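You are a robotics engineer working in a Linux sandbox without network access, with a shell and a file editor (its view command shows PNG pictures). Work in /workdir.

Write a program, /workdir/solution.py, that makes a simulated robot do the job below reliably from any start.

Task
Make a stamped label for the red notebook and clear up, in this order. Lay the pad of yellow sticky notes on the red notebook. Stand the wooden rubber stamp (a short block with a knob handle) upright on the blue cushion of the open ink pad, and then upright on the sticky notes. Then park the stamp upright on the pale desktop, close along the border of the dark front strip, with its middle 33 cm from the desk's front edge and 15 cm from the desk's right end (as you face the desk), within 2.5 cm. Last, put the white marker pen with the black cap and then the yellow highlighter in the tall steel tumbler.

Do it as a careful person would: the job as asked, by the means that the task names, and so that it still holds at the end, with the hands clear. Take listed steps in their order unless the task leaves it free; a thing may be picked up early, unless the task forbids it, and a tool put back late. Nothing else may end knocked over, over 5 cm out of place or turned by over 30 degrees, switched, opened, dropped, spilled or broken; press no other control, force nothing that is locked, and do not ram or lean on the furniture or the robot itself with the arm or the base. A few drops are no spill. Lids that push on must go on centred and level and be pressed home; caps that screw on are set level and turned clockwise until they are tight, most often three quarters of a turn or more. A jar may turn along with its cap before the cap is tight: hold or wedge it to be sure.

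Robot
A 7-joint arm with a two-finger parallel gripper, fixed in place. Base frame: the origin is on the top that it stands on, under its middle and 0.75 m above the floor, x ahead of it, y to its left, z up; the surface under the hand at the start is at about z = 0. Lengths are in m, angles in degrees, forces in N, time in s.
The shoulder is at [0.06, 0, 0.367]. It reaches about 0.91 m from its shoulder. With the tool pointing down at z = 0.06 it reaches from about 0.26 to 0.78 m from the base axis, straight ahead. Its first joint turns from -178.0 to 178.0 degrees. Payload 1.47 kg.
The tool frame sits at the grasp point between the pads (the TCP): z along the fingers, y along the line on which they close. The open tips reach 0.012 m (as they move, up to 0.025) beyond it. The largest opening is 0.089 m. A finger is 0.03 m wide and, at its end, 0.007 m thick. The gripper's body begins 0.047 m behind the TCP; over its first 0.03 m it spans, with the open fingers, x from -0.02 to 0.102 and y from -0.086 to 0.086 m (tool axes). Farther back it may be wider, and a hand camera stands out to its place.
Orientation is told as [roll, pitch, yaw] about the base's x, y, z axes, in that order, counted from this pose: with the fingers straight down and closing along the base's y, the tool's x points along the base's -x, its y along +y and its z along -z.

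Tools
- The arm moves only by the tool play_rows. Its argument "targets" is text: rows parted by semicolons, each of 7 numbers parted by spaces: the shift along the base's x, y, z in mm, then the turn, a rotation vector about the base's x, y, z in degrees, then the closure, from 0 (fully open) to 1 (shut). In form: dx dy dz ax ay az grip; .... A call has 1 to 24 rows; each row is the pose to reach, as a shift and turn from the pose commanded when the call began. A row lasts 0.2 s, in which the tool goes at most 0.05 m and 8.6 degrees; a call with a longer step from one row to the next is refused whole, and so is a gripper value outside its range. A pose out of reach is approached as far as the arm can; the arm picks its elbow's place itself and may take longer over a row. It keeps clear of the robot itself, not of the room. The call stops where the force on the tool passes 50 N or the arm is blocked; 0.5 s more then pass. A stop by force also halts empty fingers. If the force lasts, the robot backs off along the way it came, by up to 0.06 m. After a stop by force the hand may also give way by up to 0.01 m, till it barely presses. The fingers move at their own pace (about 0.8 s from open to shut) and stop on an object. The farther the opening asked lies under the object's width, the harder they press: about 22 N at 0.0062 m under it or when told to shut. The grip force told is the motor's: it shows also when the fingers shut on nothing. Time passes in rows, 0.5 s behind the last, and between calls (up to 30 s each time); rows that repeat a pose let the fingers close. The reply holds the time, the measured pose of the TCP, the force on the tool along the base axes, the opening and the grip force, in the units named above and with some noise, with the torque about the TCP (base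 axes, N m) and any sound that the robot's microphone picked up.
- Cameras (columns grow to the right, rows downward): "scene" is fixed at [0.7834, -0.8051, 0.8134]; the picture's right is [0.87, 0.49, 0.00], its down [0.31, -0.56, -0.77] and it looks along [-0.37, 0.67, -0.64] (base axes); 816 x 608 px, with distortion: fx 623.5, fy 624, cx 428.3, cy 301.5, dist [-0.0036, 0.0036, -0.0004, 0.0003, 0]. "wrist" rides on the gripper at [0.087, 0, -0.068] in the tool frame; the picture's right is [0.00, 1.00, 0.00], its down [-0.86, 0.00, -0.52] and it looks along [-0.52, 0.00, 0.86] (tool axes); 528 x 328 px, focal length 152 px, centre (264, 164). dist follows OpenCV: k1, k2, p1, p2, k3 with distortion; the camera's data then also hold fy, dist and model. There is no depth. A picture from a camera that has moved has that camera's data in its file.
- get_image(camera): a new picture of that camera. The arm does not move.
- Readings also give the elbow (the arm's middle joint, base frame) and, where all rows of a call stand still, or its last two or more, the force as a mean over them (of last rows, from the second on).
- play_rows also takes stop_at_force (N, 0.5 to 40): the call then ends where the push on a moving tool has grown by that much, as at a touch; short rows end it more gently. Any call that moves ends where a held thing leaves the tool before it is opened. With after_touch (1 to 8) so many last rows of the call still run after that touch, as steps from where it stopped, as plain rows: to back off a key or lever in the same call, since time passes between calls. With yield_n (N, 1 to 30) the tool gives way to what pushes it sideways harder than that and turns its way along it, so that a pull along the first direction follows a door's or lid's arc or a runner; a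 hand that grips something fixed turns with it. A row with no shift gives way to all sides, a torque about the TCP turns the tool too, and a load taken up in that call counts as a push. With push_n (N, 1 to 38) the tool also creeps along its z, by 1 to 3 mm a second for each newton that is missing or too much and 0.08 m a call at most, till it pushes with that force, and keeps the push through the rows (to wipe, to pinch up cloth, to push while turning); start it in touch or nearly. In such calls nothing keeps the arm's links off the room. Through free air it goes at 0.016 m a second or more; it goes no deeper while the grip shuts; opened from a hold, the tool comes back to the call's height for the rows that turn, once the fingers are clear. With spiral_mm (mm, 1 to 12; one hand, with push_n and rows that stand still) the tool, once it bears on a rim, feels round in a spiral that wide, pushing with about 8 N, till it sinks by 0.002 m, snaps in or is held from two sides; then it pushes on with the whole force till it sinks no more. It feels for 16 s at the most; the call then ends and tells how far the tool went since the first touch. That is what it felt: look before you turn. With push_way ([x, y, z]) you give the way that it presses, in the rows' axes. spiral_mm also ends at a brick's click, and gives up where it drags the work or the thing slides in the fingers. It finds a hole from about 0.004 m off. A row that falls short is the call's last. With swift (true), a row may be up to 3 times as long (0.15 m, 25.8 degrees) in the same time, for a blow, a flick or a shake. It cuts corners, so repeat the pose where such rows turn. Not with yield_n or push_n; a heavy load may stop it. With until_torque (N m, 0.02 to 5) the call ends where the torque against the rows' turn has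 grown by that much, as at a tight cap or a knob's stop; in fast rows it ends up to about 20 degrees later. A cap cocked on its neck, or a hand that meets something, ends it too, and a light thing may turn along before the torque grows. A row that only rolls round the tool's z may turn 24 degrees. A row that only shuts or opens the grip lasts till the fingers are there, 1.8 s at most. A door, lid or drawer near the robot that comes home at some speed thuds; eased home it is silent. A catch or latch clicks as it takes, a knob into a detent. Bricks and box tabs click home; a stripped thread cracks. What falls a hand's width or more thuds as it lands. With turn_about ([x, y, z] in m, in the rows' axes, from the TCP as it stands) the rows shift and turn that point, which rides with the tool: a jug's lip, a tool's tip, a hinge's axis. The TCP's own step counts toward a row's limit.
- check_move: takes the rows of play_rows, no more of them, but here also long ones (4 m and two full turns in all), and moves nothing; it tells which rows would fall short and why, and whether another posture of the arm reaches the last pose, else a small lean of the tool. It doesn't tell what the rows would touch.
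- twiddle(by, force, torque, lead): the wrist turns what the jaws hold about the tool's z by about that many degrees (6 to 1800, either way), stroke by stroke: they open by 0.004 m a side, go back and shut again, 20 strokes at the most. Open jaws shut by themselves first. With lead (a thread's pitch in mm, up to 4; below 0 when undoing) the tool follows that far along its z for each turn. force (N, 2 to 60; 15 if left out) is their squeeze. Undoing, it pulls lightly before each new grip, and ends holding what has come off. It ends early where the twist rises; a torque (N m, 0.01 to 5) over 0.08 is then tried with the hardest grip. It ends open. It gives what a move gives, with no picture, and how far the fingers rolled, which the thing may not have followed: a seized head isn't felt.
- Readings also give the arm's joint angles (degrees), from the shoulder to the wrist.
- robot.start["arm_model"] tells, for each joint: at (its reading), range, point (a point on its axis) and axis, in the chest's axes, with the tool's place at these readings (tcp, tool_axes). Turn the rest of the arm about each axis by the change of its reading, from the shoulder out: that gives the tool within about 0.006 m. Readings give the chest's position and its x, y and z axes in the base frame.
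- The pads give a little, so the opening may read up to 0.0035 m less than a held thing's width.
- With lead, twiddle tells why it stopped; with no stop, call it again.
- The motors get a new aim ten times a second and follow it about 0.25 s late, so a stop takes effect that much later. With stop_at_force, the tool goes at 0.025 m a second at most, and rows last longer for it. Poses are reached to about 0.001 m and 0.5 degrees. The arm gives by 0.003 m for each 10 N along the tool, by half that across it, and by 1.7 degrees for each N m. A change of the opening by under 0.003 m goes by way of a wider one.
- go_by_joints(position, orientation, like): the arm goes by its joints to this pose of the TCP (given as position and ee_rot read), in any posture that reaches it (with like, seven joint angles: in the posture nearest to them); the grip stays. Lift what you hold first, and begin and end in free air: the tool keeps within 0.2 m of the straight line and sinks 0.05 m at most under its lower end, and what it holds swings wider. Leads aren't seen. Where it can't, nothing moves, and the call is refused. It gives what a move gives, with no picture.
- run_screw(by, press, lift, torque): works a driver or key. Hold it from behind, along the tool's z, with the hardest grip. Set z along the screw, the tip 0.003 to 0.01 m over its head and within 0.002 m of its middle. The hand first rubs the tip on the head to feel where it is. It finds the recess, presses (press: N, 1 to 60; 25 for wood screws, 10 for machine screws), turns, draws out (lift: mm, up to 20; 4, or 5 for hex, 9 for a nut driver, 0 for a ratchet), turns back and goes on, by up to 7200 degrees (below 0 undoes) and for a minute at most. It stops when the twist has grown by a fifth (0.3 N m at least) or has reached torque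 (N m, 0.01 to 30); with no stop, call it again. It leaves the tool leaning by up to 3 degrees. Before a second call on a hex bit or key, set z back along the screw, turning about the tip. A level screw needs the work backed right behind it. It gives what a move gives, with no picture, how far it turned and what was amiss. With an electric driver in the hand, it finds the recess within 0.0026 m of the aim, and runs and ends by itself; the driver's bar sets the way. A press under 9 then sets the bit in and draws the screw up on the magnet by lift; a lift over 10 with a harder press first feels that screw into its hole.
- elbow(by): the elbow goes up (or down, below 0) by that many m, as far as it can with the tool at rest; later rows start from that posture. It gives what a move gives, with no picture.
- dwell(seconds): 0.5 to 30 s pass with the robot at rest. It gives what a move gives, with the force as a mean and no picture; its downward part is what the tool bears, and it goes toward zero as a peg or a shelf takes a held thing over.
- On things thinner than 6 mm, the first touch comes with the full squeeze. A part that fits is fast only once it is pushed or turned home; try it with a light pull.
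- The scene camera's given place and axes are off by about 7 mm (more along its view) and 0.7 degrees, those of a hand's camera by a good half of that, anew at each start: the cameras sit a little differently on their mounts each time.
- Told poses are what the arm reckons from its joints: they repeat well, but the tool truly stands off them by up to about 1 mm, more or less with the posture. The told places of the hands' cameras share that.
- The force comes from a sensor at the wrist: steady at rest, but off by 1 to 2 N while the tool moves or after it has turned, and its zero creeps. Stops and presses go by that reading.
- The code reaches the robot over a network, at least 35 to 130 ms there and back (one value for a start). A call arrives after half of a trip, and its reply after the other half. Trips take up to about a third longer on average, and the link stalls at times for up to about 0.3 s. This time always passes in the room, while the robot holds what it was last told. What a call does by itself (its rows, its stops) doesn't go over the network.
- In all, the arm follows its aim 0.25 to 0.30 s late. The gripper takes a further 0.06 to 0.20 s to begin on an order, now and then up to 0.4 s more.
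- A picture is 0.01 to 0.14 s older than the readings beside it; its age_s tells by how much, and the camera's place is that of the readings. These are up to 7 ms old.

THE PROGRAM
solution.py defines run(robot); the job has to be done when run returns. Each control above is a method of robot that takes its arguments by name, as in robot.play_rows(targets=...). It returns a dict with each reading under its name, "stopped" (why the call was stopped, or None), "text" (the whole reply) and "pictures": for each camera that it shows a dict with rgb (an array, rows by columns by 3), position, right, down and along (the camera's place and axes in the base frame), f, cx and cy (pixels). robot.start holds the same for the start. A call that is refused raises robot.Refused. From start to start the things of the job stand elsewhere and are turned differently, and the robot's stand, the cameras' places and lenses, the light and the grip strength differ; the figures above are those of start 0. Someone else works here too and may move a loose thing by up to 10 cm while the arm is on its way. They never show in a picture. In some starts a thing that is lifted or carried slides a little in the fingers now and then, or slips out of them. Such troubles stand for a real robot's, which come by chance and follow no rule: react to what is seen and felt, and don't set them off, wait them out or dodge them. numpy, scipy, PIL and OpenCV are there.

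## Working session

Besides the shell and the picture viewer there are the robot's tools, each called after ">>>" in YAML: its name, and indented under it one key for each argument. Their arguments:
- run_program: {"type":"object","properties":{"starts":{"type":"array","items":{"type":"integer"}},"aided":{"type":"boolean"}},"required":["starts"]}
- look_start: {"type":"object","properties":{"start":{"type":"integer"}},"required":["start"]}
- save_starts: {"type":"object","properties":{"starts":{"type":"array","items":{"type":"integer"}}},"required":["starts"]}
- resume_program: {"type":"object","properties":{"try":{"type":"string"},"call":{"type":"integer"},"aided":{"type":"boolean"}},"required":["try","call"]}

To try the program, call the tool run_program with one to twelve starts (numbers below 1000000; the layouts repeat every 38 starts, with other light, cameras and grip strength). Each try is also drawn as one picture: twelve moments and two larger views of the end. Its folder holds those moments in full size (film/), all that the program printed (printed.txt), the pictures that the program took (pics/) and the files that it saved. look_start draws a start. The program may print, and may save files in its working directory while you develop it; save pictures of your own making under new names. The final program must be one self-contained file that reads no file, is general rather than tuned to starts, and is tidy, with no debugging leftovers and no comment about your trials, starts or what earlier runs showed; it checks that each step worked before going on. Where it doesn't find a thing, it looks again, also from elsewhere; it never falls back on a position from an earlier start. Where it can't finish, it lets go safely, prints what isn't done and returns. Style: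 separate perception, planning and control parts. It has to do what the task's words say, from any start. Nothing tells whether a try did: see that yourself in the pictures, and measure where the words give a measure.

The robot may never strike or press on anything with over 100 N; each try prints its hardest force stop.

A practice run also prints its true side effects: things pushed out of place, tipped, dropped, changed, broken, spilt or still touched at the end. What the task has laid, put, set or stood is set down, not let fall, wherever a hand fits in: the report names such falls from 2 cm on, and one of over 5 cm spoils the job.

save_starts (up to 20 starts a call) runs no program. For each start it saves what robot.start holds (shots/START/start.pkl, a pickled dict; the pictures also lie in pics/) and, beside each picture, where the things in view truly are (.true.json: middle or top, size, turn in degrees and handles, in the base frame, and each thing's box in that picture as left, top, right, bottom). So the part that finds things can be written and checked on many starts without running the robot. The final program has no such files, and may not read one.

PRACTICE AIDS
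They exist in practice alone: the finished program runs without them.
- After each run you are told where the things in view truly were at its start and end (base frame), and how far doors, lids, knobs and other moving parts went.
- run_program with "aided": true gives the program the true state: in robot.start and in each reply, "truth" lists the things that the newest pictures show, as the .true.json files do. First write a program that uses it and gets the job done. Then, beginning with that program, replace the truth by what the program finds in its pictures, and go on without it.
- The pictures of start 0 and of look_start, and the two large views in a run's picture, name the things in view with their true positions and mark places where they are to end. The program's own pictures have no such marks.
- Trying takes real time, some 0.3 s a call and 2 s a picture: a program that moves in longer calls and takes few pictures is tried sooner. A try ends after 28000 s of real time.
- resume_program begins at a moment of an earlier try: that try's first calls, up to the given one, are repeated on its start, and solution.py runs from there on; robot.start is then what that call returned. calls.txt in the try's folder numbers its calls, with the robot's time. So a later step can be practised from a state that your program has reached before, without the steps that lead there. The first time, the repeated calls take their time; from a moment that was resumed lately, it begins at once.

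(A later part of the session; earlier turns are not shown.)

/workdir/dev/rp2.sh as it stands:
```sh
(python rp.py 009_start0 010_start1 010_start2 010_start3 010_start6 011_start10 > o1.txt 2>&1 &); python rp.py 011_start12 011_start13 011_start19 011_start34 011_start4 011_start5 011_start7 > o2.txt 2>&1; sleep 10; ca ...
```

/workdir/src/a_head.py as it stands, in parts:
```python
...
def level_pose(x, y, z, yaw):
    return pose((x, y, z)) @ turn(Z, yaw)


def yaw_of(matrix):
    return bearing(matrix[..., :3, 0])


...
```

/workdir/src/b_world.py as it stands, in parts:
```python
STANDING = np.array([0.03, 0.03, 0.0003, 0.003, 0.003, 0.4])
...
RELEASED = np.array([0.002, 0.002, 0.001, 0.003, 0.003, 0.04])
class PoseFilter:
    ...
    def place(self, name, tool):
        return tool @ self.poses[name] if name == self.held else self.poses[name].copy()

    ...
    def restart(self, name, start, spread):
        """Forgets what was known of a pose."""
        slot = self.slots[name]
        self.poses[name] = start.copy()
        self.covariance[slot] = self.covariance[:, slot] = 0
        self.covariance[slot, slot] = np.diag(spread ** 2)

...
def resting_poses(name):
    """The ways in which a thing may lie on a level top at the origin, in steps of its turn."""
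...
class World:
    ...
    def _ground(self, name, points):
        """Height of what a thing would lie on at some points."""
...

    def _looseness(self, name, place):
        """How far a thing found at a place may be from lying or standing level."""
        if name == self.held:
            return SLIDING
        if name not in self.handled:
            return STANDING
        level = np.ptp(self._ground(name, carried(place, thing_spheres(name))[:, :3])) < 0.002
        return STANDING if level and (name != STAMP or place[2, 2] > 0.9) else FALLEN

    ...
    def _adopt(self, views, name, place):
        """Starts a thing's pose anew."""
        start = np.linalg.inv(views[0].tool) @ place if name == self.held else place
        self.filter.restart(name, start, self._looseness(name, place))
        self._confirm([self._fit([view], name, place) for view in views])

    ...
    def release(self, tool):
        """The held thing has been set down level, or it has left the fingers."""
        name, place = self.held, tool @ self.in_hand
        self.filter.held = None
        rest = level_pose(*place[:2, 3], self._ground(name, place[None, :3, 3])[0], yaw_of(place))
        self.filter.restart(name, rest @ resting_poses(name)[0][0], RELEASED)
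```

```bash
cd /workdir && python - <<'E'
p='src/b_world.py'; s=open(p).read()
s=s.replace('''        start = np.linalg.inv(views[0].tool) @ place if name == self.held else place
        self.filter.restart(name, start, self._looseness(name, place))
''','''        looseness = self._looseness(name, place)
        start = np.linalg.inv(views[0].tool) @ place if name == self.held else place
        self.filter.restart(name, self._levelled(name, start) if looseness is STANDING else start, looseness)
''')
s=s.replace('''    def _looseness(''','''    def _levelled(self, name, place):
        """A pose set level on what lies beneath it."""
        height = self._ground(name, place[None, :3, 3])[0]
        return level_pose(*place[:2, 3], height, yaw_of(place)) @ resting_poses(name)[0][0]

    def _looseness(''')
s=s.replace('''        rest = level_pose(*place[:2, 3], self._ground(name, place[None, :3, 3])[0], yaw_of(place))
        self.filter.restart(name, rest @ resting_poses(name)[0][0], RELEASED)''','''        self.filter.restart(name, self._levelled(name, place), RELEASED)''')
open(p,'w').write(s)
E
cd dev; sh rp2.sh
```

```text
009_start0 boo( 0 1 0°) sti( 0 -1 0°) ink( 0 0 0°) hig( -3 -1 0°) rub( 0 -2 -2°) ste( 0 -1 0°) mar( 0 -1 -1°) | 0.0 0.075 f0.322 e0.900 15.6s
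 sti( -1 -1 0°) rub( -1 0 -1°) rub( 0 0 0°) ADOPT[52 sticky q0.87 s0.64 d2] rub( -1 1 1°) mar( 0 0 0°) hig( -2 2 1°) | 31s [ 1.5 0.2 -4.6]
010_start1 boo( 3 1 0°) sti( -1 1 0°) ink( 0 -1 0°) hig( 0 -1 0°) rub( -2 1 -1°) ste( 1 -2 0°) mar( -1 0 0°) | 0.0 0.076 f0.318 e0.952 21.8s
 sti( 0 1 0°) rub( 1 1 -1°) held[33 rubber w 4mm] held[35 rubber w 5mm] rub( 1 -1 -2°) rub( 2 0 -1°) mar( -1 1 0°) hig( 0 0 0°) | 40s [0.6 -2.6 6.3]
010_start2 boo( 1 -3 0°) sti( -1 -1 -1°) ink( -1 0 0°) hig( -2 2 0°) rub( -1 1 1°) ste( -1 -1 0°) mar( -2 -1 0°) | 0.0 0.076 f0.322 e0.949 17.9s
 ADOPT[9 sticky q0.97 s1.00 d86] sti( -1 0 0°) ADOPT[17 sticky q0.92 s0.95 d12] sti( -1 -1 0°) sti( -1 -1 -1°) rub( -1 2 1°) rub( 0 0 -1°) rub( -1 0 -1°) mar( -2 -1 0°) hig( -1 2 0°) | 32s [-1.5 -1.3 -7.4]
010_start3 boo( -2 -5 0°) sti( -1 -2 0°) ink( 0 -1 0°) hig( -3 0 0°) rub( -2 -1 -1°) ste( 0 -1 0°) mar( 0 -1 0°) | 0.2 0.072 f0.322 e0.948 19.0s
 sti( -1 -2 0°) rub( -2 0 0°) rub( -1 0 0°) rub( 0 0 1°) mar( -1 -1 0°) hig( -1 1 0°) | 36s [1.8 1. 1.3]
010_start6 boo( -2 -1 0°) sti( 2 -3 0°) ink( 0 -2 0°) hig( -1 1 0°) rub( 0 -3 0°) ste( -1 0 0°) mar( -2 0 0°) | 0.0 0.077 f0.322 e0.952 15.3s
 sti( 0 -2 0°) held[18 sticky w 4mm] rub( 0 -3 0°) rub( 0 -1 1°) | 21s [ 0.3 0.2 5.7]
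011_start10 boo( 2 -5 0°) sti( -2 -2 -1°) ink( 0 0 0°) hig( -1 1 0°) rub( -2 0 0°) ste( 0 -1 0°) mar( 1 -1 -1°) | 0.0 0.076 f0.322 e0.950 17.5s
 sti( -1 -1 -1°) rub( -2 0 1°) rub( 0 -1 0°) rub( 0 0 1°) mar( 0 -1 0°) ADOPT[104 steel q0.90 s0.84 d3] unseen[112 highli] ADOPT[115 highli q0.88 s1.00 d52] hig( 0 0 0°) held[121 highli w 13mm] | 34s [ 1.5 1.1 0.4]
011_start12 boo( -1 -4 0°) sti( 1 -1 0°) ink( 1 0 1°) hig( -2 -2 1°) rub( 1 -1 0°) ste( 1 -2 0°) mar( 0 1 0°) | 0.2 0.079 f0.322 e0.904 15.6s
 ADOPT[12 sticky q0.99 s0.97 d76] sti( 0 -1 0°) unseen[33 rubber] rub( 1 -1 1°) held[41 rubber w 4mm] rub( 1 0 -1°) held[56 rubber w 4mm] rub( -1 -2 1°) mar( 0 0 0°) hig( 0 -1 0°) held[116 highli w 4mm] held[123 highli w 4mm] | 32s [ 3.2 -2.7 -7.8]
011_start13 boo( 2 -7 0°) sti( 0 -3 0°) ink( 1 -2 0°) hig( 0 -2 -1°) rub( -1 -1 -2°) ste( 0 -2 0°) mar( 0 -2 0°) | 0.0 0.078 f0.322 e0.950 19.1s
 sti( 0 -3 0°) rub( -1 -1 0°) rub( 0 -1 -1°) rub( -1 -1 -1°) mar( -1 -2 0°) hig( 0 -1 0°) ADOPT[114 highli q0.88 s1.00 d134] hig( -2 -2 0°) ADOPT[127 highli q0.81 s0.89 d9] ADOPT[139 highli q0.87 s1.00 d7] hig( -2 -2 0°) held[145 highli w 4mm] | 32s [-2.7 -3.7 -2.2]
011_start19 boo( 0 -3 -1°) sti( -1 -3 1°) ink( -1 -1 -1°) hig( 0 0 0°) rub( -1 0 0°) ste( -1 2 0°) mar( 1 0 0°) | 0.0 0.077 f0.322 e1.050 15.4s
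 sti( -1 -2 0°) rub( 1 0 1°) rub( 0 0 0°) | 22s [4.6 1.5 6.1]
011_start34 boo( -1 -3 0°) sti( 1 -1 0°) ink( 0 -1 -1°) hig( 2 0 1°) rub( -1 0 0°) ste( 0 -1 0°) mar( 1 -1 -1°) | -45.0 0.075 f0.322 e1.002 15.8s
 sti( 1 -1 0°) rub( 0 0 -1°) rub( -1 1 1°) | 21s [0.7 0.6 10.9]
011_start4 boo( -1 -1 0°) sti( 1 1 0°) ink( 1 2 0°) hig( 1 1 0°) rub( 0 1 1°) ste( 1 2 0°) mar( 3 1 0°) | 0.2 0.077 f0.322 e1.002 22.4s
 sti( 0 1 0°) unseen[30 rubber] rub( 1 2 1°) rub( 0 2 0°) | 30s [0.1 -2.9 11.1]
011_start5 boo( -3 0 0°) sti( 0 0 -1°) ink( 0 0 0°) hig( 1 -2 0°) rub( 0 0 0°) ste( -1 0 0°) mar( 0 -1 0°) | 0.0 0.076 f0.318 e1.000 17.7s
 sti( 0 -1 0°) unseen[33 rubber] rub( -1 0 0°) rub( -1 0 0°) | 24s [0.9 1.3 2.4]
011_start7 boo( 1 0 0°) sti( -3 -1 -1°) ink( 1 -2 0°) hig( -2 1 0°) rub( -3 -4 -1°) ste( 2 0 0°) mar( 1 2 -1°) | 0.2 0.075 f0.318 e0.900 16.1s
 sti( -3 -1 -1°) rub( -2 -2 0°) rub( -2 -1 1°) rub( -2 0 0°) mar( -1 1 -1°) hig( -3 0 0°) held[113 highli w 5mm] held[116 highli w 6mm] | 30s [0.9 0.3 -5.1]
```

```bash
cd /workdir && wc -l src/*.py dev/*.py && cat src/a_head.py
```

```text
   328 src/a_head.py
    81 src/b_desk.py
   342 src/b_percept.py
   270 src/b_world.py
   222 src/c_plan.py
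   186 src/c_transfer.py
   103 src/d_control.py
   183 src/e_job.py
    36 dev/base.py
    15 dev/cam0.py
    29 dev/ds.py
    26 dev/e1.py
    45 dev/e2.py
    51 dev/e3.py
    39 dev/e4.py
    43 dev/e5.py
    23 dev/kin0.py
     6 dev/lg.py
    27 dev/lib.py
    16 dev/mont.py
    23 dev/p1.py
    34 dev/rp.py
    40 dev/spy.py
    27 dev/stub.py
    11 dev/t1.py
     7 dev/t10.py
    13 dev/t11.py
    11 dev/t12.py
     5 dev/t13.py
    11 dev/t14.py
    16 dev/t15.py
    29 dev/t16.py
    19 dev/t17.py
    25 dev/t18.py
    15 dev/t19.py
    20 dev/t2.py
    25 dev/t20.py
    22 dev/t3.py
    22 dev/t4.py
    14 dev/t5.py
    18 dev/t6.py
     9 dev/t7.py
    42 dev/t8.py
    15 dev/t9.py
    10 dev/tab.py
    13 dev/tab2.py
  2567 total
"""Stamp a label for the red notebook and clear up the desk.

The file has five parts: geometry (poses and the arm's kinematics), perception
(pictures to poses of things), planning (grasps, postures and paths), control
(calls to the robot) and the job itself. Lengths are in metres and angles in
radians, except where the robot's interface asks for other units.
"""
import itertools
from dataclasses import dataclass
from functools import cached_property

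import cv2
import numpy as np
from scipy import ndimage
from scipy.spatial import ConvexHull
from scipy.sparse.csgraph import dijkstra
from scipy.spatial.transform import Rotation

deg = np.radians
X, Y, Z = np.eye(3)


class Trouble(Exception):
    """A step didn't work; the caller may look again and retry."""


# =============================================================================
# Geometry
# =============================================================================

def unit(v):
    v = np.asarray(v, float)
    return v / np.maximum(np.linalg.norm(v, axis=-1, keepdims=True), 1e-12)


def dot(a, b):
    return np.einsum("...i,...i->...", a, b)


def wrap(angle, period=2 * np.pi):
    return (angle + period / 2) % period - period / 2


def heading(angle):
    """Level unit vector(s) at an angle from the x axis."""
    return np.stack([np.cos(angle), np.sin(angle), np.zeros_like(angle, float)], -1)


def bearing(v):
    return np.arctan2(v[..., 1], v[..., 0])


def pose(place=(0, 0, 0), axes=None):
    matrix = np.eye(4)
    matrix[:3, 3] = place
    if axes is not None:
        matrix[:3, :3] = axes
    return matrix


def turn(axis, angle):
    """Pose that turns about an axis through the origin."""
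    return pose(axes=Rotation.from_rotvec(np.asarray(axis, float) * angle).as_matrix())


def level_pose(x, y, z, yaw):
    return pose((x, y, z)) @ turn(Z, yaw)


def yaw_of(matrix):
    return bearing(matrix[..., :3, 0])


def shifted(matrix, shift):
    moved = np.array(matrix, float)
    moved[..., :3, 3] += shift
    return moved


def apply(matrix, points):
    """Points (n, 3) carried by one pose or by a stack of poses."""
    return points @ np.swapaxes(matrix[..., :3, :3], -1, -2) + matrix[..., None, :3, 3]


def pose_gap(a, b):
    """Distance and angle between two poses."""
    angle = Rotation.from_matrix(a[:3, :3] @ b[:3, :3].T).magnitude()
    return np.linalg.norm(a[:3, 3] - b[:3, 3]), angle


def tool_pose(place, azimuth, tilt=0.0, roll=0.0):
    """Tool pointing down, tilted towards an azimuth with the camera on top, then rolled."""
    down = pose(axes=np.diag([1.0, -1.0, -1.0]))
    return pose(place) @ turn(Z, azimuth) @ turn(Y, -tilt) @ down @ turn(Z, roll)


class Arm:
    """Forward and inverse kinematics, with joints signed as the robot reads them."""

    UPPER, UPPER_OFFSET = 0.293, 0.0525
    FORE, FORE_OFFSET = 0.3425, 0.0775
    HAND, HAND_OFFSET = 0.247, 0.076
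    LEAST_BEND = deg(4)
    WRIST_ANGLES = deg(np.arange(0, 360, 2.0))

    def __init__(self, start):
        model = start["arm_model"]
        self.shoulder = np.add(start["chest position"], model["point"][0])
        self.limits = deg(model["range"])
        self.links = [
            pose(offset) @ turn(X, deg(twist)) for offset, twist in (
                (self.shoulder, 0), ((0, 0, 0), -90), ((0, -self.UPPER, 0), 90),
                ((self.UPPER_OFFSET, 0, 0), 90), ((self.FORE_OFFSET, -self.FORE, 0), 90),
                ((0, 0, 0), 90), ((self.HAND_OFFSET, self.HAND, 0), -90))]

    def frames(self, joints):
        """Poses (..., 7, 4, 4) of the links; the last one is the tool's."""
        angles = np.array(joints, float)
        angles[..., 3] = np.pi - angles[..., 3]
        spins = np.zeros(angles.shape + (4, 4))
        spins[..., 0, 0] = spins[..., 1, 1] = np.cos(angles)
        spins[..., 1, 0] = np.sin(angles)
        spins[..., 0, 1] = -spins[..., 1, 0]
        spins[..., 2, 2] = spins[..., 3, 3] = 1
        frames, frame = [], np.eye(4)
        for k, link in enumerate(self.links):
            frame = frame @ link @ spins[..., k, :, :]
            frames.append(frame)
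        return np.stack(frames, -3)

    def tool(self, joints):
        return self.frames(joints)[..., 6, :, :]

    def outward(self, place):
        """Azimuth of a place as seen from the shoulder."""
        return bearing(np.asarray(place) - self.shoulder)

    def _triangle(self, wrist):
        """Line from shoulder to wrist, its normals, and the two links' angles to it."""
        upper = np.hypot(self.UPPER, self.UPPER_OFFSET)
        fore = np.hypot(self.FORE, self.FORE_OFFSET)
        span = np.linalg.norm(wrist - self.shoulder, axis=-1)
        line = (wrist - self.shoulder) / span[..., None]
        up = unit(Z - line * line[..., 2:])
        at_shoulder = np.arccos((upper ** 2 + span ** 2 - fore ** 2) / (2 * upper * span))
        at_wrist = np.arccos((fore ** 2 + span ** 2 - upper ** 2) / (2 * fore * span))
        at_wrist[at_shoulder + at_wrist < self.LEAST_BEND] = np.nan
        return (line, up, np.cross(line, up),
                at_shoulder + np.arctan2(self.UPPER_OFFSET, self.UPPER),
                at_wrist + np.arctan2(self.FORE_OFFSET, self.FORE))

    @np.errstate(invalid="ignore")
    def postures(self, tools, swivels=None):
        """Joint angles (n, m, 7) and elbow swivels (n, m) for n tool poses; nan where none.

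        The last joint's angle is swept. With swivels, only the postures nearest
        to these elbow angles are kept, for either way round of the wrist.
        """
        x, y, z, place = (tools[:, None, :3, k] for k in range(4))
        last = np.broadcast_to(np.tile(self.WRIST_ANGLES, 2), (len(tools), 2 * len(self.WRIST_ANGLES)))
        side = np.broadcast_to(np.repeat([1.0, -1.0], len(self.WRIST_ANGLES)), last.shape)

        def solve():
            offset = np.cos(last)[..., None] * x - np.sin(last)[..., None] * y
            axis6 = np.cross(offset, z)
            triangle = self._triangle(place - self.HAND * z - self.HAND_OFFSET * offset)
            line, up, across, _, fore_angle = triangle
            a, b = dot(up, axis6), dot(across, axis6)
            spread = np.arccos(dot(line, axis6) / np.tan(fore_angle) / np.hypot(a, b))
            return axis6, triangle, wrap(np.arctan2(b, a) + side * spread)

        axis6, (line, up, across, upper_angle, fore_angle), swivel = solve()
        if swivels is not None:
            wanted = np.tile(swivels, 2)[:, None]
            ways = np.repeat([1.0, -1.0], len(swivels))[:, None]

            def nearest(miss):
                return np.argmin(np.nan_to_num(miss, nan=9), -1)[..., None]

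            miss = np.where(side[:, None] == ways, abs(swivel[:, None] - wanted), np.nan)
            finer = last[0][nearest(miss)] + deg(np.linspace(-1, 1, 9))
            last, side = finer.reshape(len(tools), -1), np.repeat(ways, 9)
            miss = abs(solve()[2].reshape(finer.shape) - wanted)
            last, side = np.take_along_axis(finer, nearest(miss), -1)[..., 0], ways[:, 0]
            axis6, (line, up, across, upper_angle, fore_angle), swivel = solve()

        bulge = np.cos(swivel)[..., None] * up + np.sin(swivel)[..., None] * across
        axis3 = np.cos(upper_angle)[..., None] * line + np.sin(upper_angle)[..., None] * bulge
        axis5 = np.cos(fore_angle)[..., None] * line - np.sin(fore_angle)[..., None] * bulge
        axis4 = np.cross(bulge, line)
        axis2 = unit(np.cross(Z, axis3))
        axis2 = np.where(dot(axis2, axis4)[..., None] < 0, -axis2, axis2)

        def between(a, b, axis):
            return np.arctan2(dot(np.cross(a, b), axis), dot(a, b))

        joints = np.stack([
            between(Y, axis2, Z), between(Z, axis3, axis2), between(axis2, axis4, axis3),
            upper_angle + fore_angle, between(axis4, axis6, axis5), between(axis5, z, axis6),
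            wrap(last)], -1)
        joints[~(self.leeway(joints) > 0)] = np.nan
        return joints, swivel

    def leeway(self, joints):
        """Smallest angle that is left to any joint's end."""
        return np.minimum(joints - self.limits[:, 0], self.limits[:, 1] - joints).min(-1)

    def bend(self, joints):
        """How far the elbow is from being stretched."""
        return (joints[..., 3] - np.arctan2(self.UPPER_OFFSET, self.UPPER)
                - np.arctan2(self.FORE_OFFSET, self.FORE))

    def nearest(self, tool, joints):
        """The posture for a tool pose that is nearest to the given joint angles, or None."""
        options = self.postures(tool[None])[0][0]
        effort = np.linalg.norm(options - joints, axis=1)
        return None if np.isnan(effort).all() else options[np.nanargmin(effort)]


# Shapes. A thing's frame has its origin in the middle of its foot, x along its
# length and z up; a pen's origin is its middle, with x towards the cap.

NOTES, NOTEBOOK, CUSHION, STAMP = "sticky notes", "notebook", "ink pad", "rubber stamp"
MARKER, HIGHLIGHTER, TUMBLER = "marker pen", "highlighter", "steel tumbler"
PENS = (MARKER, HIGHLIGHTER)
SIZE = {
    NOTES: (0.076, 0.076, 0.010), NOTEBOOK: (0.155, 0.210, 0.013), CUSHION: (0.096, 0.058, 0.014),
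    STAMP: (0.060, 0.028, 0.078), MARKER: (0.135, 0.018, 0.018), HIGHLIGHTER: (0.122, 0.017, 0.017),
    TUMBLER: (0.072, 0.072, 0.160),
}
BLOCK_HEIGHT, KNOB_HEIGHT, KNOB_RADIUS = 0.021, 0.064, 0.015
TUMBLER_BORE, TUMBLER_FLOOR = 0.031, 0.007
FULL_OPENING, FINGER_HALF_WIDTH = 0.089, 0.015
WRIST_CAMERA = np.array([0.087, 0, -0.068])


def beads(path, radius, spacing):
    """Spheres (x, y, z, radius) strung along a polyline."""
    path = np.asarray(path, float)
    centres = [path[:1]]
    for a, b in zip(path, path[1:]):
        centres.append(np.linspace(a, b, int(np.ceil(np.linalg.norm(b - a) / spacing)) + 1)[1:])
    centres = np.vstack(centres)
    return np.column_stack([centres, np.full(len(centres), radius)])


def carried(matrix, spheres):
    """Spheres moved by one pose or by a stack of poses."""
    centres = apply(matrix, spheres[:, :3])
    return np.concatenate([centres, np.broadcast_to(spheres[:, 3:], centres.shape[:-1] + (1,))], -1)


LINK_SPHERES = [
    beads([(0, 0, -0.23), (0, 0, 0)], 0.053, 0.046),
    beads([(0, 0, 0.08), (0, -0.11, 0.08), (0, -0.11, 0), (0, -0.21, 0)], 0.050, 0.055),
    beads([(0, 0, -0.04), (0.0525, 0, 0)], 0.048, 0.07),
    beads([(0, 0, 0.07), (0.0775, -0.07, 0.07), (0.0775, -0.08, 0), (0.0775, -0.16, 0)], 0.046, 0.04),
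    np.vstack([beads([(0, 0, -0.14)], 0.042, 1),
               beads([(0, 0.03, -0.1), (0, 0.06, -0.07), (0, 0.06, 0)], 0.033, 0.035)]),
    beads([(0, 0, 0.03), (0, 0, -0.01), (0.076, -0.005, 0), (0.076, 0.085, 0)], 0.043, 0.04),
]


def fingertip(opening):
    """How far the fingers' ends reach beyond the TCP; they ride on swinging links."""
    return np.sqrt(0.055 ** 2 - (opening / 2 - 0.009) ** 2) - 0.030


def finger_spheres(opening):
    tip, face = fingertip(opening), opening / 2
    finger = [(x, face + 0.0035, tip - back, 0.0035)
              for x in (-0.0115, 0, 0.0115) for back in (0.0035, 0.011)]
    finger += [(x, face + 0.007, tip - back, 0.007) for x in (-0.008, 0.008) for back in (0.021, 0.032)]
    finger += [(0, face + 0.011, tip - 0.046, 0.014), (0, face + 0.02, tip - 0.059, 0.013),
               (0, face + 0.029, tip - 0.074, 0.013)]
    return np.vstack([finger, np.multiply(finger, (1, -1, 1, 1))])


PALM_SPHERES = np.array(
    [(x, y, -0.055, 0.009) for x in (-0.013, 0.013) for y in np.linspace(-0.045, 0.045, 7)]
    + [(0, y, z, r) for z, r in ((-0.082, 0.031), (-0.12, 0.04)) for y in (-0.022, 0.022)]
    + [(0.087, 0, -0.072, 0.023), (0.06, 0, -0.097, 0.014), (-0.038, 0, -0.105, 0.028),
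       (0, -0.042, -0.162, 0.017)])


def hand_spheres(opening):
    return np.vstack([finger_spheres(opening), PALM_SPHERES])


def thing_spheres(name):
    """Spheres that fill a thing which can be carried."""
    length, width, height = SIZE[name]
    if name in PENS:
        end = (length - width) / 2
        return beads([(-end, 0, 0), (end, 0, 0)], width / 2, 0.015)
    radius = min(height, BLOCK_HEIGHT) / 2
    spheres = [(x * (length / 2 - radius / 2), y * (width / 2 - radius / 2), radius, radius)
               for x in (-1, 0, 1) for y in (-1, 1)]
    if name == STAMP:
        spheres += [(0, 0, 0.04, 0.011), (0, 0, KNOB_HEIGHT, KNOB_RADIUS)]
    return np.array(spheres)


@dataclass
class Prism:
    """Upright obstacle: a rectangle grown by a radius, between two heights, maybe bored out."""
    frame: np.ndarray
    half: tuple
    radius: float
    bottom: float
    top: float
    bore: float = 0.0

    def distance(self, points):
        offset = points[..., :2] - self.frame[:2, 3]
        local = np.abs(offset @ heading(yaw_of(self.frame) + np.array([0, np.pi / 2]))[:, :2].T) - self.half
        outside = np.maximum(local, 0)
        across = np.hypot(outside[..., 0], outside[..., 1]) + np.minimum(np.maximum(local[..., 0], local[..., 1]), 0)
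        across = np.maximum(across - self.radius, self.bore - across) if self.bore else across - self.radius
        along = np.maximum(self.bottom - points[..., 2], points[..., 2] - self.top)
        return np.hypot(np.maximum(across, 0), np.maximum(along, 0)) + np.minimum(np.maximum(across, along), 0)


STAND = [
    Prism(pose((0, 0.0475, 0)), (0.135, 0.1775), 0.0, 0.07, 0.10),
    Prism(pose(), (0, 0), 0.11, 0.0, 0.07),
    Prism(pose((-0.10, 0.175, 0)), (0, 0), 0.035, 0.10, 2.0),
]
```

```bash
cd /workdir && cat src/b_world.py
```

```text
STANDING = np.array([0.03, 0.03, 0.0003, 0.003, 0.003, 0.4])
FALLEN = np.array([0.03, 0.03, 0.006, 0.1, 0.1, 0.4])
GRIPPED = np.array([0.002, 0.0005, 0.002, 0.01, 0.03, 0.01])
SLIDING = np.array([0.004, 0.0005, 0.004, 0.02, 0.3, 0.02])
NUDGED = np.array([0.008, 0.008, 0.001, 0.003, 0.003, 0.15])
RELEASED = np.array([0.002, 0.002, 0.001, 0.003, 0.003, 0.04])


class PoseFilter:
    """Kalman filter over the poses of things and the cameras' offsets from their told poses.

    The errors are small shifts and turns: a free thing's in the base's axes about its origin,
    a camera's in its told frame, and the held thing's, whose pose is kept relative to the tool,
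    in the tool's axes about the point where the pads touch it.
    """

    MOUNT_SPREADS = {"wrist": (0.005, 0.008), "scene": (0.009, 0.014)}
    MODEL_ERROR = np.array([0.0006, 0.0006, 0.0006, 0.005, 0.005, 0.008])
    SURPRISE = 30.0

    def __init__(self):
        names = [*self.MOUNT_SPREADS, *SIZE]
        self.slots = {name: slice(6 * k, 6 * k + 6) for k, name in enumerate(names)}
        self.poses = {camera: np.eye(4) for camera in self.MOUNT_SPREADS}
        self.held = self.contact = None
        self.covariance = np.zeros((6 * len(names), 6 * len(names)))
        self.doubt_all()

    def place(self, name, tool):
        return tool @ self.poses[name] if name == self.held else self.poses[name].copy()

    def hinge(self, name, place, tool):
        return tool @ pose(self.contact) if name == self.held else pose(place[:3, 3])

    def spread(self, name):
        return np.sqrt(np.diag(self.covariance)[self.slots[name]])

    def restart(self, name, start, spread):
        """Forgets what was known of a pose."""
        slot = self.slots[name]
        self.poses[name] = start.copy()
        self.covariance[slot] = self.covariance[:, slot] = 0
        self.covariance[slot, slot] = np.diag(spread ** 2)

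    def doubt_all(self):
        """Keeps the poses as first guesses only."""
        for name, matrix in self.poses.items():
            self.restart(name, matrix, STANDING if name in SIZE else np.repeat(self.MOUNT_SPREADS[name], 3))

    def loosen(self, name, spread):
        self.covariance[self.slots[name], self.slots[name]] += np.diag(spread ** 2)

    def update(self, name, sighting):
        """Takes in a sighting, unless it is too far from what is known; tells whether it did."""
        view = sighting.view
        place = self.place(name, view.tool)
        own = sighting.slopes(place, self.hinge(name, place, view.tool))
        slopes = np.zeros((len(own), len(self.covariance)))
        slopes[:, self.slots[name]] = own
        slopes[:, self.slots[view.source]] = -sighting.slopes(place, view.told)
        misses, free = sighting.misses(place), np.hstack([own, sighting.bias_slopes])
        roots = np.sqrt(sighting.weights + 1e-3)
        regular = free @ np.linalg.lstsq(free * roots[:, None], misses * roots, rcond=1e-5)[0]
        shared = np.column_stack([own * self.MODEL_ERROR, sighting.bias_slopes * (HALO_SPREAD, 0.5, 0.5),
                                  np.full(len(own), 0.5)])
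        covariance = (slopes @ self.covariance @ slopes.T + shared @ shared.T
                      + np.diag((1 + (misses - regular) ** 2) / roots ** 2))
        if regular @ np.linalg.solve(covariance, regular) > self.SURPRISE:
            return False
        gain = np.linalg.solve(covariance, slopes @ self.covariance).T
        change = gain @ misses
        self.covariance -= gain @ covariance @ gain.T
        for name, matrix in self.poses.items():
            pivot = self.hinge(name, matrix, np.eye(4))[:3, 3] if name in SIZE else np.zeros(3)
            self.poses[name] = nudged(matrix, change[self.slots[name]], pivot)
        return True


def resting_poses(name):
    """The ways in which a thing may lie on a level top at the origin, in steps of its turn."""
    width = SIZE[name][1]
    rests = [(pose(width / 2 * Z) if name in PENS else pose(),
              {NOTES: 90, TUMBLER: 10, NOTEBOOK: 180, STAMP: 180}.get(name, 360))]
    if name == STAMP:
        rests += [(pose((0, 0.035, width / 2)) @ turn(X, deg(89)), 360),
                  (pose((0.045, 0, 0.029)) @ turn(Y, deg(-103)), 360)]
    return [[turn(Z, angle) @ rest for angle in deg(np.arange(0, period, 10))] for rest, period in rests]


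class World:
    """What is known of the desk and the things on it."""

    ORDER = (NOTEBOOK, NOTES, CUSHION, HIGHLIGHTER, STAMP, TUMBLER, MARKER)
    LEAST_QUALITY, SURE_QUALITY = 0.45, 0.6

    def __init__(self, arm):
        self.arm, self.filter = arm, PoseFilter()
        self.desk, self.pale, self.desk_views = None, {}, []
        self.stowed, self.handled = set(), set()

    @property
    def held(self):
        return self.filter.held

    @property
    def in_hand(self):
        return self.filter.poses.get(self.held)

    def places(self):
        """Poses of the things that are known to be on the desk."""
        return {name: place.copy() for name, place in self.filter.poses.items()
                if name in SIZE and name != self.held and name not in self.stowed}

    def view(self, source, picture, joints, tool, opening):
        frames = self.arm.frames(joints)
        spheres = [carried(frame, link) for frame, link in zip(frames, LINK_SPHERES)]
        view = View(source, picture, self.filter, tool, np.vstack(spheres + [carried(tool, hand_spheres(opening))]))
        if source in self.pale:
            view.maps = cue_maps(view.rgb / self.pale[source])
        return view

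    def _known(self):
        return [name for name in self.ORDER if name in self.filter.poses and name not in self.stowed]

    def _ground(self, name, points):
        """Height of what a thing would lie on at some points."""
        heights = np.zeros(points.shape[:-1])
        for other, place in self.places().items():
            if name in HELD_WIDTH and other != name and other in (NOTEBOOK, CUSHION, NOTES):
                inside = (np.abs(apply(np.linalg.inv(place), points)[..., :2]) < np.divide(SIZE[other][:2], 2)).all(-1)
                heights = np.maximum(heights, inside * (place[2, 3] + SIZE[other][2]))
        return heights

    def _levelled(self, name, place):
        """A pose set level on what lies beneath it."""
        height = self._ground(name, place[None, :3, 3])[0]
        return level_pose(*place[:2, 3], height, yaw_of(place)) @ resting_poses(name)[0][0]

    def _looseness(self, name, place):
        """How far a thing found at a place may be from lying or standing level."""
        if name == self.held:
            return SLIDING
        if name not in self.handled:
            return STANDING
        level = np.ptp(self._ground(name, carried(place, thing_spheres(name))[:, :3])) < 0.002
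        return STANDING if level and (name != STAMP or place[2, 2] > 0.9) else FALLEN

    def _fit(self, views, name, place):
        tool, height_doubt = views[0].tool, max(self.filter.spread(view.source)[2] for view in views)
        spread = np.hypot(self._looseness(name, place), height_doubt * (np.arange(6) == 2))
        others = [(other, self.filter.place(other, tool)) for other in self._known() if other != name]
        return fit(views, name, place, self.filter.hinge(name, place, tool), spread, others)

    def _guesses(self, view, name, around):
        """Poses that may suit a view: in the hand, around a pose, or anywhere on the desk."""
        if name == self.held:
            slides = np.array(list(itertools.product(np.arange(-0.018, 0.019, 0.006), [0], (-0.006, 0, 0.006, 0.012))))
            contact = self.filter.contact
            rests = [view.tool @ nudged(self.in_hand, np.append(np.zeros(3), angle * Y), contact)
                     for angle in deg(np.arange(-90, 91, 3))]
            return sweep(view, name, rests, np.zeros((1, 3))) + sweep(view, name, rests, slides @ view.tool[:3, :3].T)
        centre, reach = (self.arm.shoulder, 1.0) if around is None else (around[:3, 3], 0.13)
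        steps = np.arange(-reach, reach, 0.012 if name == NOTEBOOK else 0.006)
        shifts = np.dstack([*np.meshgrid(steps, steps), np.zeros((len(steps),) * 2)]).reshape(-1, 3)
        shifts = shifts[np.linalg.norm(shifts, axis=1) < reach] + centre * (1, 1, 0)
        local = self.desk.local(shifts)
        shifts = shifts[(self.desk.inset(shifts) > -0.02) & (local[:, 0] > -0.05) & (local[:, 1] < Desk.FREE_DEPTH + 0.1)]
        if name in self.handled:
            shifts[:, 2] = self._ground(name, shifts)
        ways = resting_poses(name)[:None if name in self.handled else 1]
        return [place for rests in ways for place in sweep(view, name, rests, shifts)]

    def _appeal(self, match):
        """A match's merit, less a charge for how far it has the held thing slide between the pads."""
        if match.name != self.held or not match.sightings:
            return match.merit
        motion = np.linalg.inv(match.sightings[0].view.tool) @ match.place @ np.linalg.inv(self.in_hand)
        return match.merit - 6 * np.linalg.norm(apply(motion, self.filter.contact[None]) - self.filter.contact)

    def _search(self, views, name, around=None):
        """The match that suits some views best."""
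        matches = [self._fit([view], name, place) for view in views for place in self._guesses(view, name, around)]
        if len(views) > 1:
            matches = [self._fit(views, name, match.place) for match in sorted(matches, key=self._appeal)[-5:]]
        return max(matches, key=self._appeal, default=Match(name, around, []))

    def _confirm(self, matches):
        """Takes in those of some one-view matches that are clear and suit what is known; tells if the best did."""
        clear = sorted((match for match in matches if match.quality > self.LEAST_QUALITY), key=lambda match: -match.worth)
        taken = [self.filter.update(match.name, *match.sightings) for match in clear]
        return bool(taken) and taken[0]

    def _adopt(self, views, name, place):
        """Starts a thing's pose anew."""
        looseness = self._looseness(name, place)
        start = np.linalg.inv(views[0].tool) @ place if name == self.held else place
        self.filter.restart(name, self._levelled(name, start) if looseness is STANDING else start, looseness)
        self._confirm([self._fit([view], name, place) for view in views])

    def _follow(self, views, name, sought):
        """Updates a thing's pose, looking round it if it isn't just where it was; tells whether it was seen."""
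        place = self.filter.place(name, views[0].tool)
        matches = [self._fit([view], name, place) for view in views]
        usual = Match(name, place, [sighting for match in matches for sighting in match.sightings])
        if sought or (usual.quality < self.LEAST_QUALITY and usual.worth > 0.5):
            rival = self._search(views, name, place)
            lead = 0.04 if sought and name != self.held else 0.15
            if (rival.quality > max(self.SURE_QUALITY, usual.quality + lead) and rival.worth > 0.75 * usual.worth
                    and self._appeal(rival) > (0.3 if name == TUMBLER else 0.1 if sought else 0.15)):
                if not self._confirm([self._fit([view], name, rival.place) for view in views]):
                    self._adopt(views, name, rival.place)
                return True
        if self._confirm(matches):
            return True
        if sought and usual.quality > self.SURE_QUALITY and usual.worth > 0.4:
            self.filter.loosen(name, SLIDING if name == self.held else NUDGED)
            return self._confirm(matches)
        return False

    def survey(self, views):
        """Finds the desk, and the things that aren't known yet, in views of the whole scene."""
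        self.desk = self.desk or Desk(views)
        for source in self.filter.MOUNT_SPREADS:
            self.pale[source] = self.desk.pale([view for view in views if view.source == source])
        for view in views:
            view.maps = cue_maps(view.rgb / self.pale[view.source])
        for name in self.ORDER:
            if name not in self.filter.poses:
                self.locate(views, name)
        for _ in range(2):
            matches = [self._fit([view], name, self.filter.poses[name]) for view in views for name in self._known()]
            self.filter.doubt_all()
            self._confirm(matches)

    def locate(self, views, name):
        """Looks for a thing all over the desk; tells whether it was found."""
        match = self._search(views, name)
        if match.merit > 0.15:
            self._adopt(views, name, match.place)
        return match.merit > 0.15

    def observe(self, views, sought=()):
        """Takes in views made at one pose of the arm; returns the names of the things seen in them."""
        for name in self._known():
            self.filter.loosen(name, 0.15 * (GRIPPED if name == self.held else RELEASED))
        return {name for name in self._known() if self._follow(views, name, name in sought or name == self.held)}

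    def take(self, name, tool):
        """The fingers have closed on a thing, which draws it to their middle."""
        in_hand = np.linalg.inv(tool) @ self.filter.poses[name]
        if name == STAMP:
            knob = apply(in_hand, KNOB_HEIGHT * Z[None])[0]
            in_hand, contact = shifted(in_hand, -knob[1] * Y), knob * (1, 0, 1)
        else:
            contact = (fingertip(HELD_WIDTH[name]) - 0.008) * Z
            axes = in_hand[:3, :1] if name in PENS else in_hand[:3, :2]
            along = axes[:, np.abs(axes[1]).argmin()]
            in_hand = pose(axes=Rotation.align_vectors(along * (1, 0, 1), along)[0].as_matrix()) @ in_hand
            in_hand[1, 3] = 0
        self.filter.held, self.filter.contact = name, contact
        self.filter.restart(name, in_hand, GRIPPED)
        self.handled.add(name)

    def release(self, tool):
        """The held thing has been set down level, or it has left the fingers."""
        name, place = self.held, tool @ self.in_hand
        self.filter.held = None
        self.filter.restart(name, self._levelled(name, place), RELEASED)
```

```bash
cd /workdir && cat src/c_plan.py
```

```text
# =============================================================================
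# Planning
# =============================================================================

@dataclass
class Load:
    """What rides on the wrist: the hand at some opening and maybe a thing in it."""
    opening: float
    name: str = None
    in_hand: np.ndarray = None

    def held_spheres(self):
        return carried(self.in_hand, thing_spheres(self.name))


@dataclass
class Station:
    """A working pose and the poses close by for coming and leaving, each with its posture."""
    tool: np.ndarray
    joints: np.ndarray
    entry: np.ndarray
    entry_joints: np.ndarray
    exit: np.ndarray
    exit_joints: np.ndarray


def thing_prisms(name, place):
    """The obstacles that a thing makes."""
    length, width, height = SIZE[name]
    top = place[2, 3] + height
    if name == TUMBLER:
        return [Prism(place, (0, 0), width / 2, 0, top, TUMBLER_BORE)]
    if name == CUSHION:
        case = (length / 2 + 0.006, width / 2 + 0.006)
        return [Prism(place, case, 0, 0, top + 0.002), Prism(place @ pose((0, 0.072, 0)), case, 0, 0, 0.012)]
    if name == NOTEBOOK:
        return [Prism(place, (length / 2 + 0.002, width / 2), 0, 0, top + 0.002)]
    spheres = carried(place, thing_spheres(name))
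    frame = turn(Z, yaw_of(place))
    local = spheres[:, :3] @ frame[:3, :3]
    low, high = (local - spheres[:, 3:]).min(0), (local + spheres[:, 3:]).max(0)
    return [Prism(frame @ pose((low + high) / 2), tuple((high - low)[:2] / 2), 0, 0, high[2])]


def least_gap(spheres, prisms):
    gaps = [(prism.distance(spheres[..., :3]) - spheres[..., 3]).min(-1) for prism in prisms]
    return np.min(gaps, 0)


def mutual_gap(a, b):
    squares = (dot(a[..., :3], a[..., :3])[..., :, None] + dot(b[..., :3], b[..., :3])[..., None, :]
               - 2 * a[..., :3] @ np.swapaxes(b[..., :3], -1, -2))
    return (np.sqrt(np.maximum(squares, 0)) - a[..., :, None, 3] - b[..., None, :, 3]).min((-1, -2))


def shortfall(value, wanted):
    """Cost that is 0 from the wanted value on and 1 at zero."""
    return np.clip(1 - value / wanted, 0, None) ** 2


class Planner:
    """Rates poses and finds paths among the things that the world model knows.

    Gaps are told in four columns: to the desktop, from the hand to obstacles,
    from the held thing to obstacles, and from the arm to obstacles or itself.
    """

    LEAST_GAPS = np.array([-0.001, 0.002, 0.001, 0.004])
    TRAVEL_GAPS = np.array([0.03, 0.02, 0.02, 0.015])
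    SWIVELS = deg([0, -30, 30])
    JOINT_WEIGHTS = np.array([1.0, 1.5, 0.7, 1.0, 0.4, 0.6, 0.25])

    def __init__(self, arm, world):
        self.arm, self.world = arm, world
        self.random = np.random.default_rng(0)

    def obstacles(self, *ignored):
        prisms = STAND + self.world.desk.clutter()
        for name, place in self.world.places().items():
            if name not in ignored:
                prisms += thing_prisms(name, place)
        return prisms

    def _hand_gaps(self, tools, load, prisms):
        hand = carried(tools, hand_spheres(load.opening))
        floor = (hand[..., 2] - hand[..., 3]).min(-1)
        held_gap = np.ones_like(floor)
        if load.name:
            held = carried(tools, load.held_spheres())
            floor = np.minimum(floor, (held[..., 2] - held[..., 3]).min(-1))
            held_gap = least_gap(held, prisms)
        return np.stack([floor, least_gap(hand, prisms), held_gap], -1)

    def _arm_gap(self, frames, load, prisms):
        links = [carried(frames[..., k, :, :], spheres) for k, spheres in enumerate(LINK_SPHERES)]
        hand = hand_spheres(load.opening)
        hand = hand[hand[:, 3] > 0.01]
        if load.name:
            hand = np.vstack([hand, load.held_spheres()])
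        hand = carried(frames[..., 6, :, :], hand)
        moving = np.concatenate(links[1:], -2)
        return np.min([
            least_gap(moving, prisms), (moving[..., 2] - moving[..., 3]).min(-1),
            mutual_gap(np.concatenate(links[:3], -2), np.concatenate(links[4:] + [hand], -2)),
            mutual_gap(np.concatenate(links[3:5], -2), hand) + 0.005], 0)

    def gaps(self, joints, load, prisms):
        frames = self.arm.frames(joints)
        return np.concatenate([self._hand_gaps(frames[..., 6, :, :], load, prisms),
                               self._arm_gap(frames, load, prisms)[..., None]], -1)

    def rate(self, tools, load, prisms):
        """Best posture and its cost for each tool pose; the cost is inf where there is none."""
        joints, costs = np.full((len(tools), 7), np.nan), np.full(len(tools), np.inf)
        hand = self._hand_gaps(tools, load, prisms)
        free = np.flatnonzero((hand >= self.LEAST_GAPS[:3]).all(1))
        if not len(free):
            return joints, costs
        options, swivels = self.arm.postures(tools[free], self.SWIVELS)
        valid = ~np.isnan(options[..., 0]) & (np.abs(swivels) < deg(70))
        angles = options[valid]
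        gap = self._arm_gap(self.arm.frames(angles), load, prisms)
        cost = np.full(valid.shape, np.inf)
        cost[valid] = np.where(gap < self.LEAST_GAPS[3], np.inf, (
            3 * shortfall(gap, 0.05) + 3 * shortfall(self.arm.leeway(angles), deg(25))
            + 3 * shortfall(self.arm.bend(angles), deg(30)) + swivels[valid] ** 2
            + 2 * np.clip(np.abs(angles[:, 4]) - deg(80), 0, None)))
        joints[free] = options[np.arange(len(free)), cost.argmin(1)]
        costs[free] = cost.min(1) + 2 * shortfall(hand[free, 1:], 0.02).sum(1)
        return joints, costs

    def _keeps_clear(self, path, load, prisms, margins):
        """Whether a path keeps its margins; near its ends, the ends' own gaps are allowed."""
        gaps = self.gaps(path, load, prisms)
        places = self.arm.tool(path)[:, :3, 3]
        needed = np.broadcast_to(margins, gaps.shape)
        for end in (0, -1):
            away = np.linalg.norm(places - places[end], axis=1)[:, None]
            needed = np.minimum(needed, gaps[end] - 0.002 + 0.08 * away)
        return bool((gaps >= needed).all())

    def line(self, joints, shift, load, prisms):
        """The posture after a straight shift of the tool, or None if that is barred."""
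        start, path = self.arm.tool(joints), [joints]
        for part in np.linspace(0, 1, int(np.linalg.norm(shift) / 0.015) + 2)[1:]:
            step = self.arm.nearest(shifted(start, part * shift), path[-1])
            if step is None or np.abs(step - path[-1]).max() > deg(30) or self.arm.leeway(step) < deg(2):
                return None
            path.append(step)
        clear = ((self.gaps(path[-1], load, prisms) >= self.LEAST_GAPS).all()
                 and self._keeps_clear(np.array(path), load, prisms, self.LEAST_GAPS + 0.001))
        return path[-1] if clear else None

    def way_out(self, joints, shifts, load, prisms):
        """The first of some shifts that is free, with the posture after it; or None."""
        for shift in shifts:
            end = self.line(joints, shift, load, prisms)
            if end is not None:
                return shift, end
        return None

    def _leg_is_free(self, start, end, load, prisms):
        path = np.linspace(start, end, int(np.abs((end - start) * self.JOINT_WEIGHTS).max() / deg(1.2)) + 3)
        if load.name:
            inside = self.world.desk.inset(self.arm.tool(path)[:, :3, 3])
            if inside.min() < min(0.06, inside[0], inside[-1]) - 0.02:
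                return False
        return self._keeps_clear(path, load, prisms, self.TRAVEL_GAPS)

    def _detours(self, start, goal):
        """Postures above both ends and on the way between them."""
        postures = []
        for joints in (start, goal, (start + goal) / 2):
            tool = self.arm.tool(joints)
            out = heading(self.arm.outward(tool[:3, 3]))
            reach = (tool[:3, 3] - self.arm.shoulder) @ out
            for rise, draw in itertools.product((0.05, 0.12, 0.22), (0, 0.5)):
                postures.append(self.arm.nearest(shifted(tool, rise * Z + draw * (0.5 - reach) * out), joints))
            for height in (0.3, 0.45):
                place = (self.arm.shoulder + 0.45 * out) * (1, 1, 0) + height * Z
                ready = self.arm.postures(tool_pose(place, bearing(out))[None], np.zeros(1))[0][0, 0]
                postures.append(np.append(ready[:6], joints[6]))
        return [p for p in postures if p is not None and not np.isnan(p).any()]

    def route(self, start, goal, load, prisms):
        """Postures that lead from start to goal by straight joint moves, or None."""
        if self._leg_is_free(start, goal, load, prisms):
            return [goal]
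        nodes, tested = [start, goal], {(0, 1): False}
        extra = self._detours(start, goal)
        for _ in range(3):
            nodes += [p for p in extra if self.arm.leeway(p) > deg(3)
                      and (self.gaps(p, load, prisms) >= self.TRAVEL_GAPS).all()]
            chain = self._shortest_chain(np.array(nodes), tested, load, prisms)
            if chain:
                return chain
            picks = self.random.integers(len(nodes), size=(40, 2))
            extra = np.array(nodes)[picks].mean(1) + self.random.normal(0, deg(14), (40, 7))
        return None

    def _shortest_chain(self, nodes, tested, load, prisms):
        """Lazy roadmap search from node 0 to node 1: legs are tested only when they are used."""
        lengths = np.linalg.norm((nodes[:, None] - nodes) * self.JOINT_WEIGHTS, axis=-1) + 0.25
        while True:
            for (a, b), free in tested.items():
                if not free:
                    lengths[a, b] = lengths[b, a] = np.inf
            total, before = dijkstra(lengths, indices=0, return_predecessors=True)
            if np.isinf(total[1]):
                return None
            chain = [1]
            while chain[0] != 0:
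                chain.insert(0, before[chain[0]])
            for leg in (tuple(sorted(pair)) for pair in zip(chain, chain[1:])):
                if leg not in tested:
                    tested[leg] = self._leg_is_free(nodes[leg[0]], nodes[leg[1]], load, prisms)
                if not tested[leg]:
                    break
            else:
                return list(nodes[chain[1:]])
```

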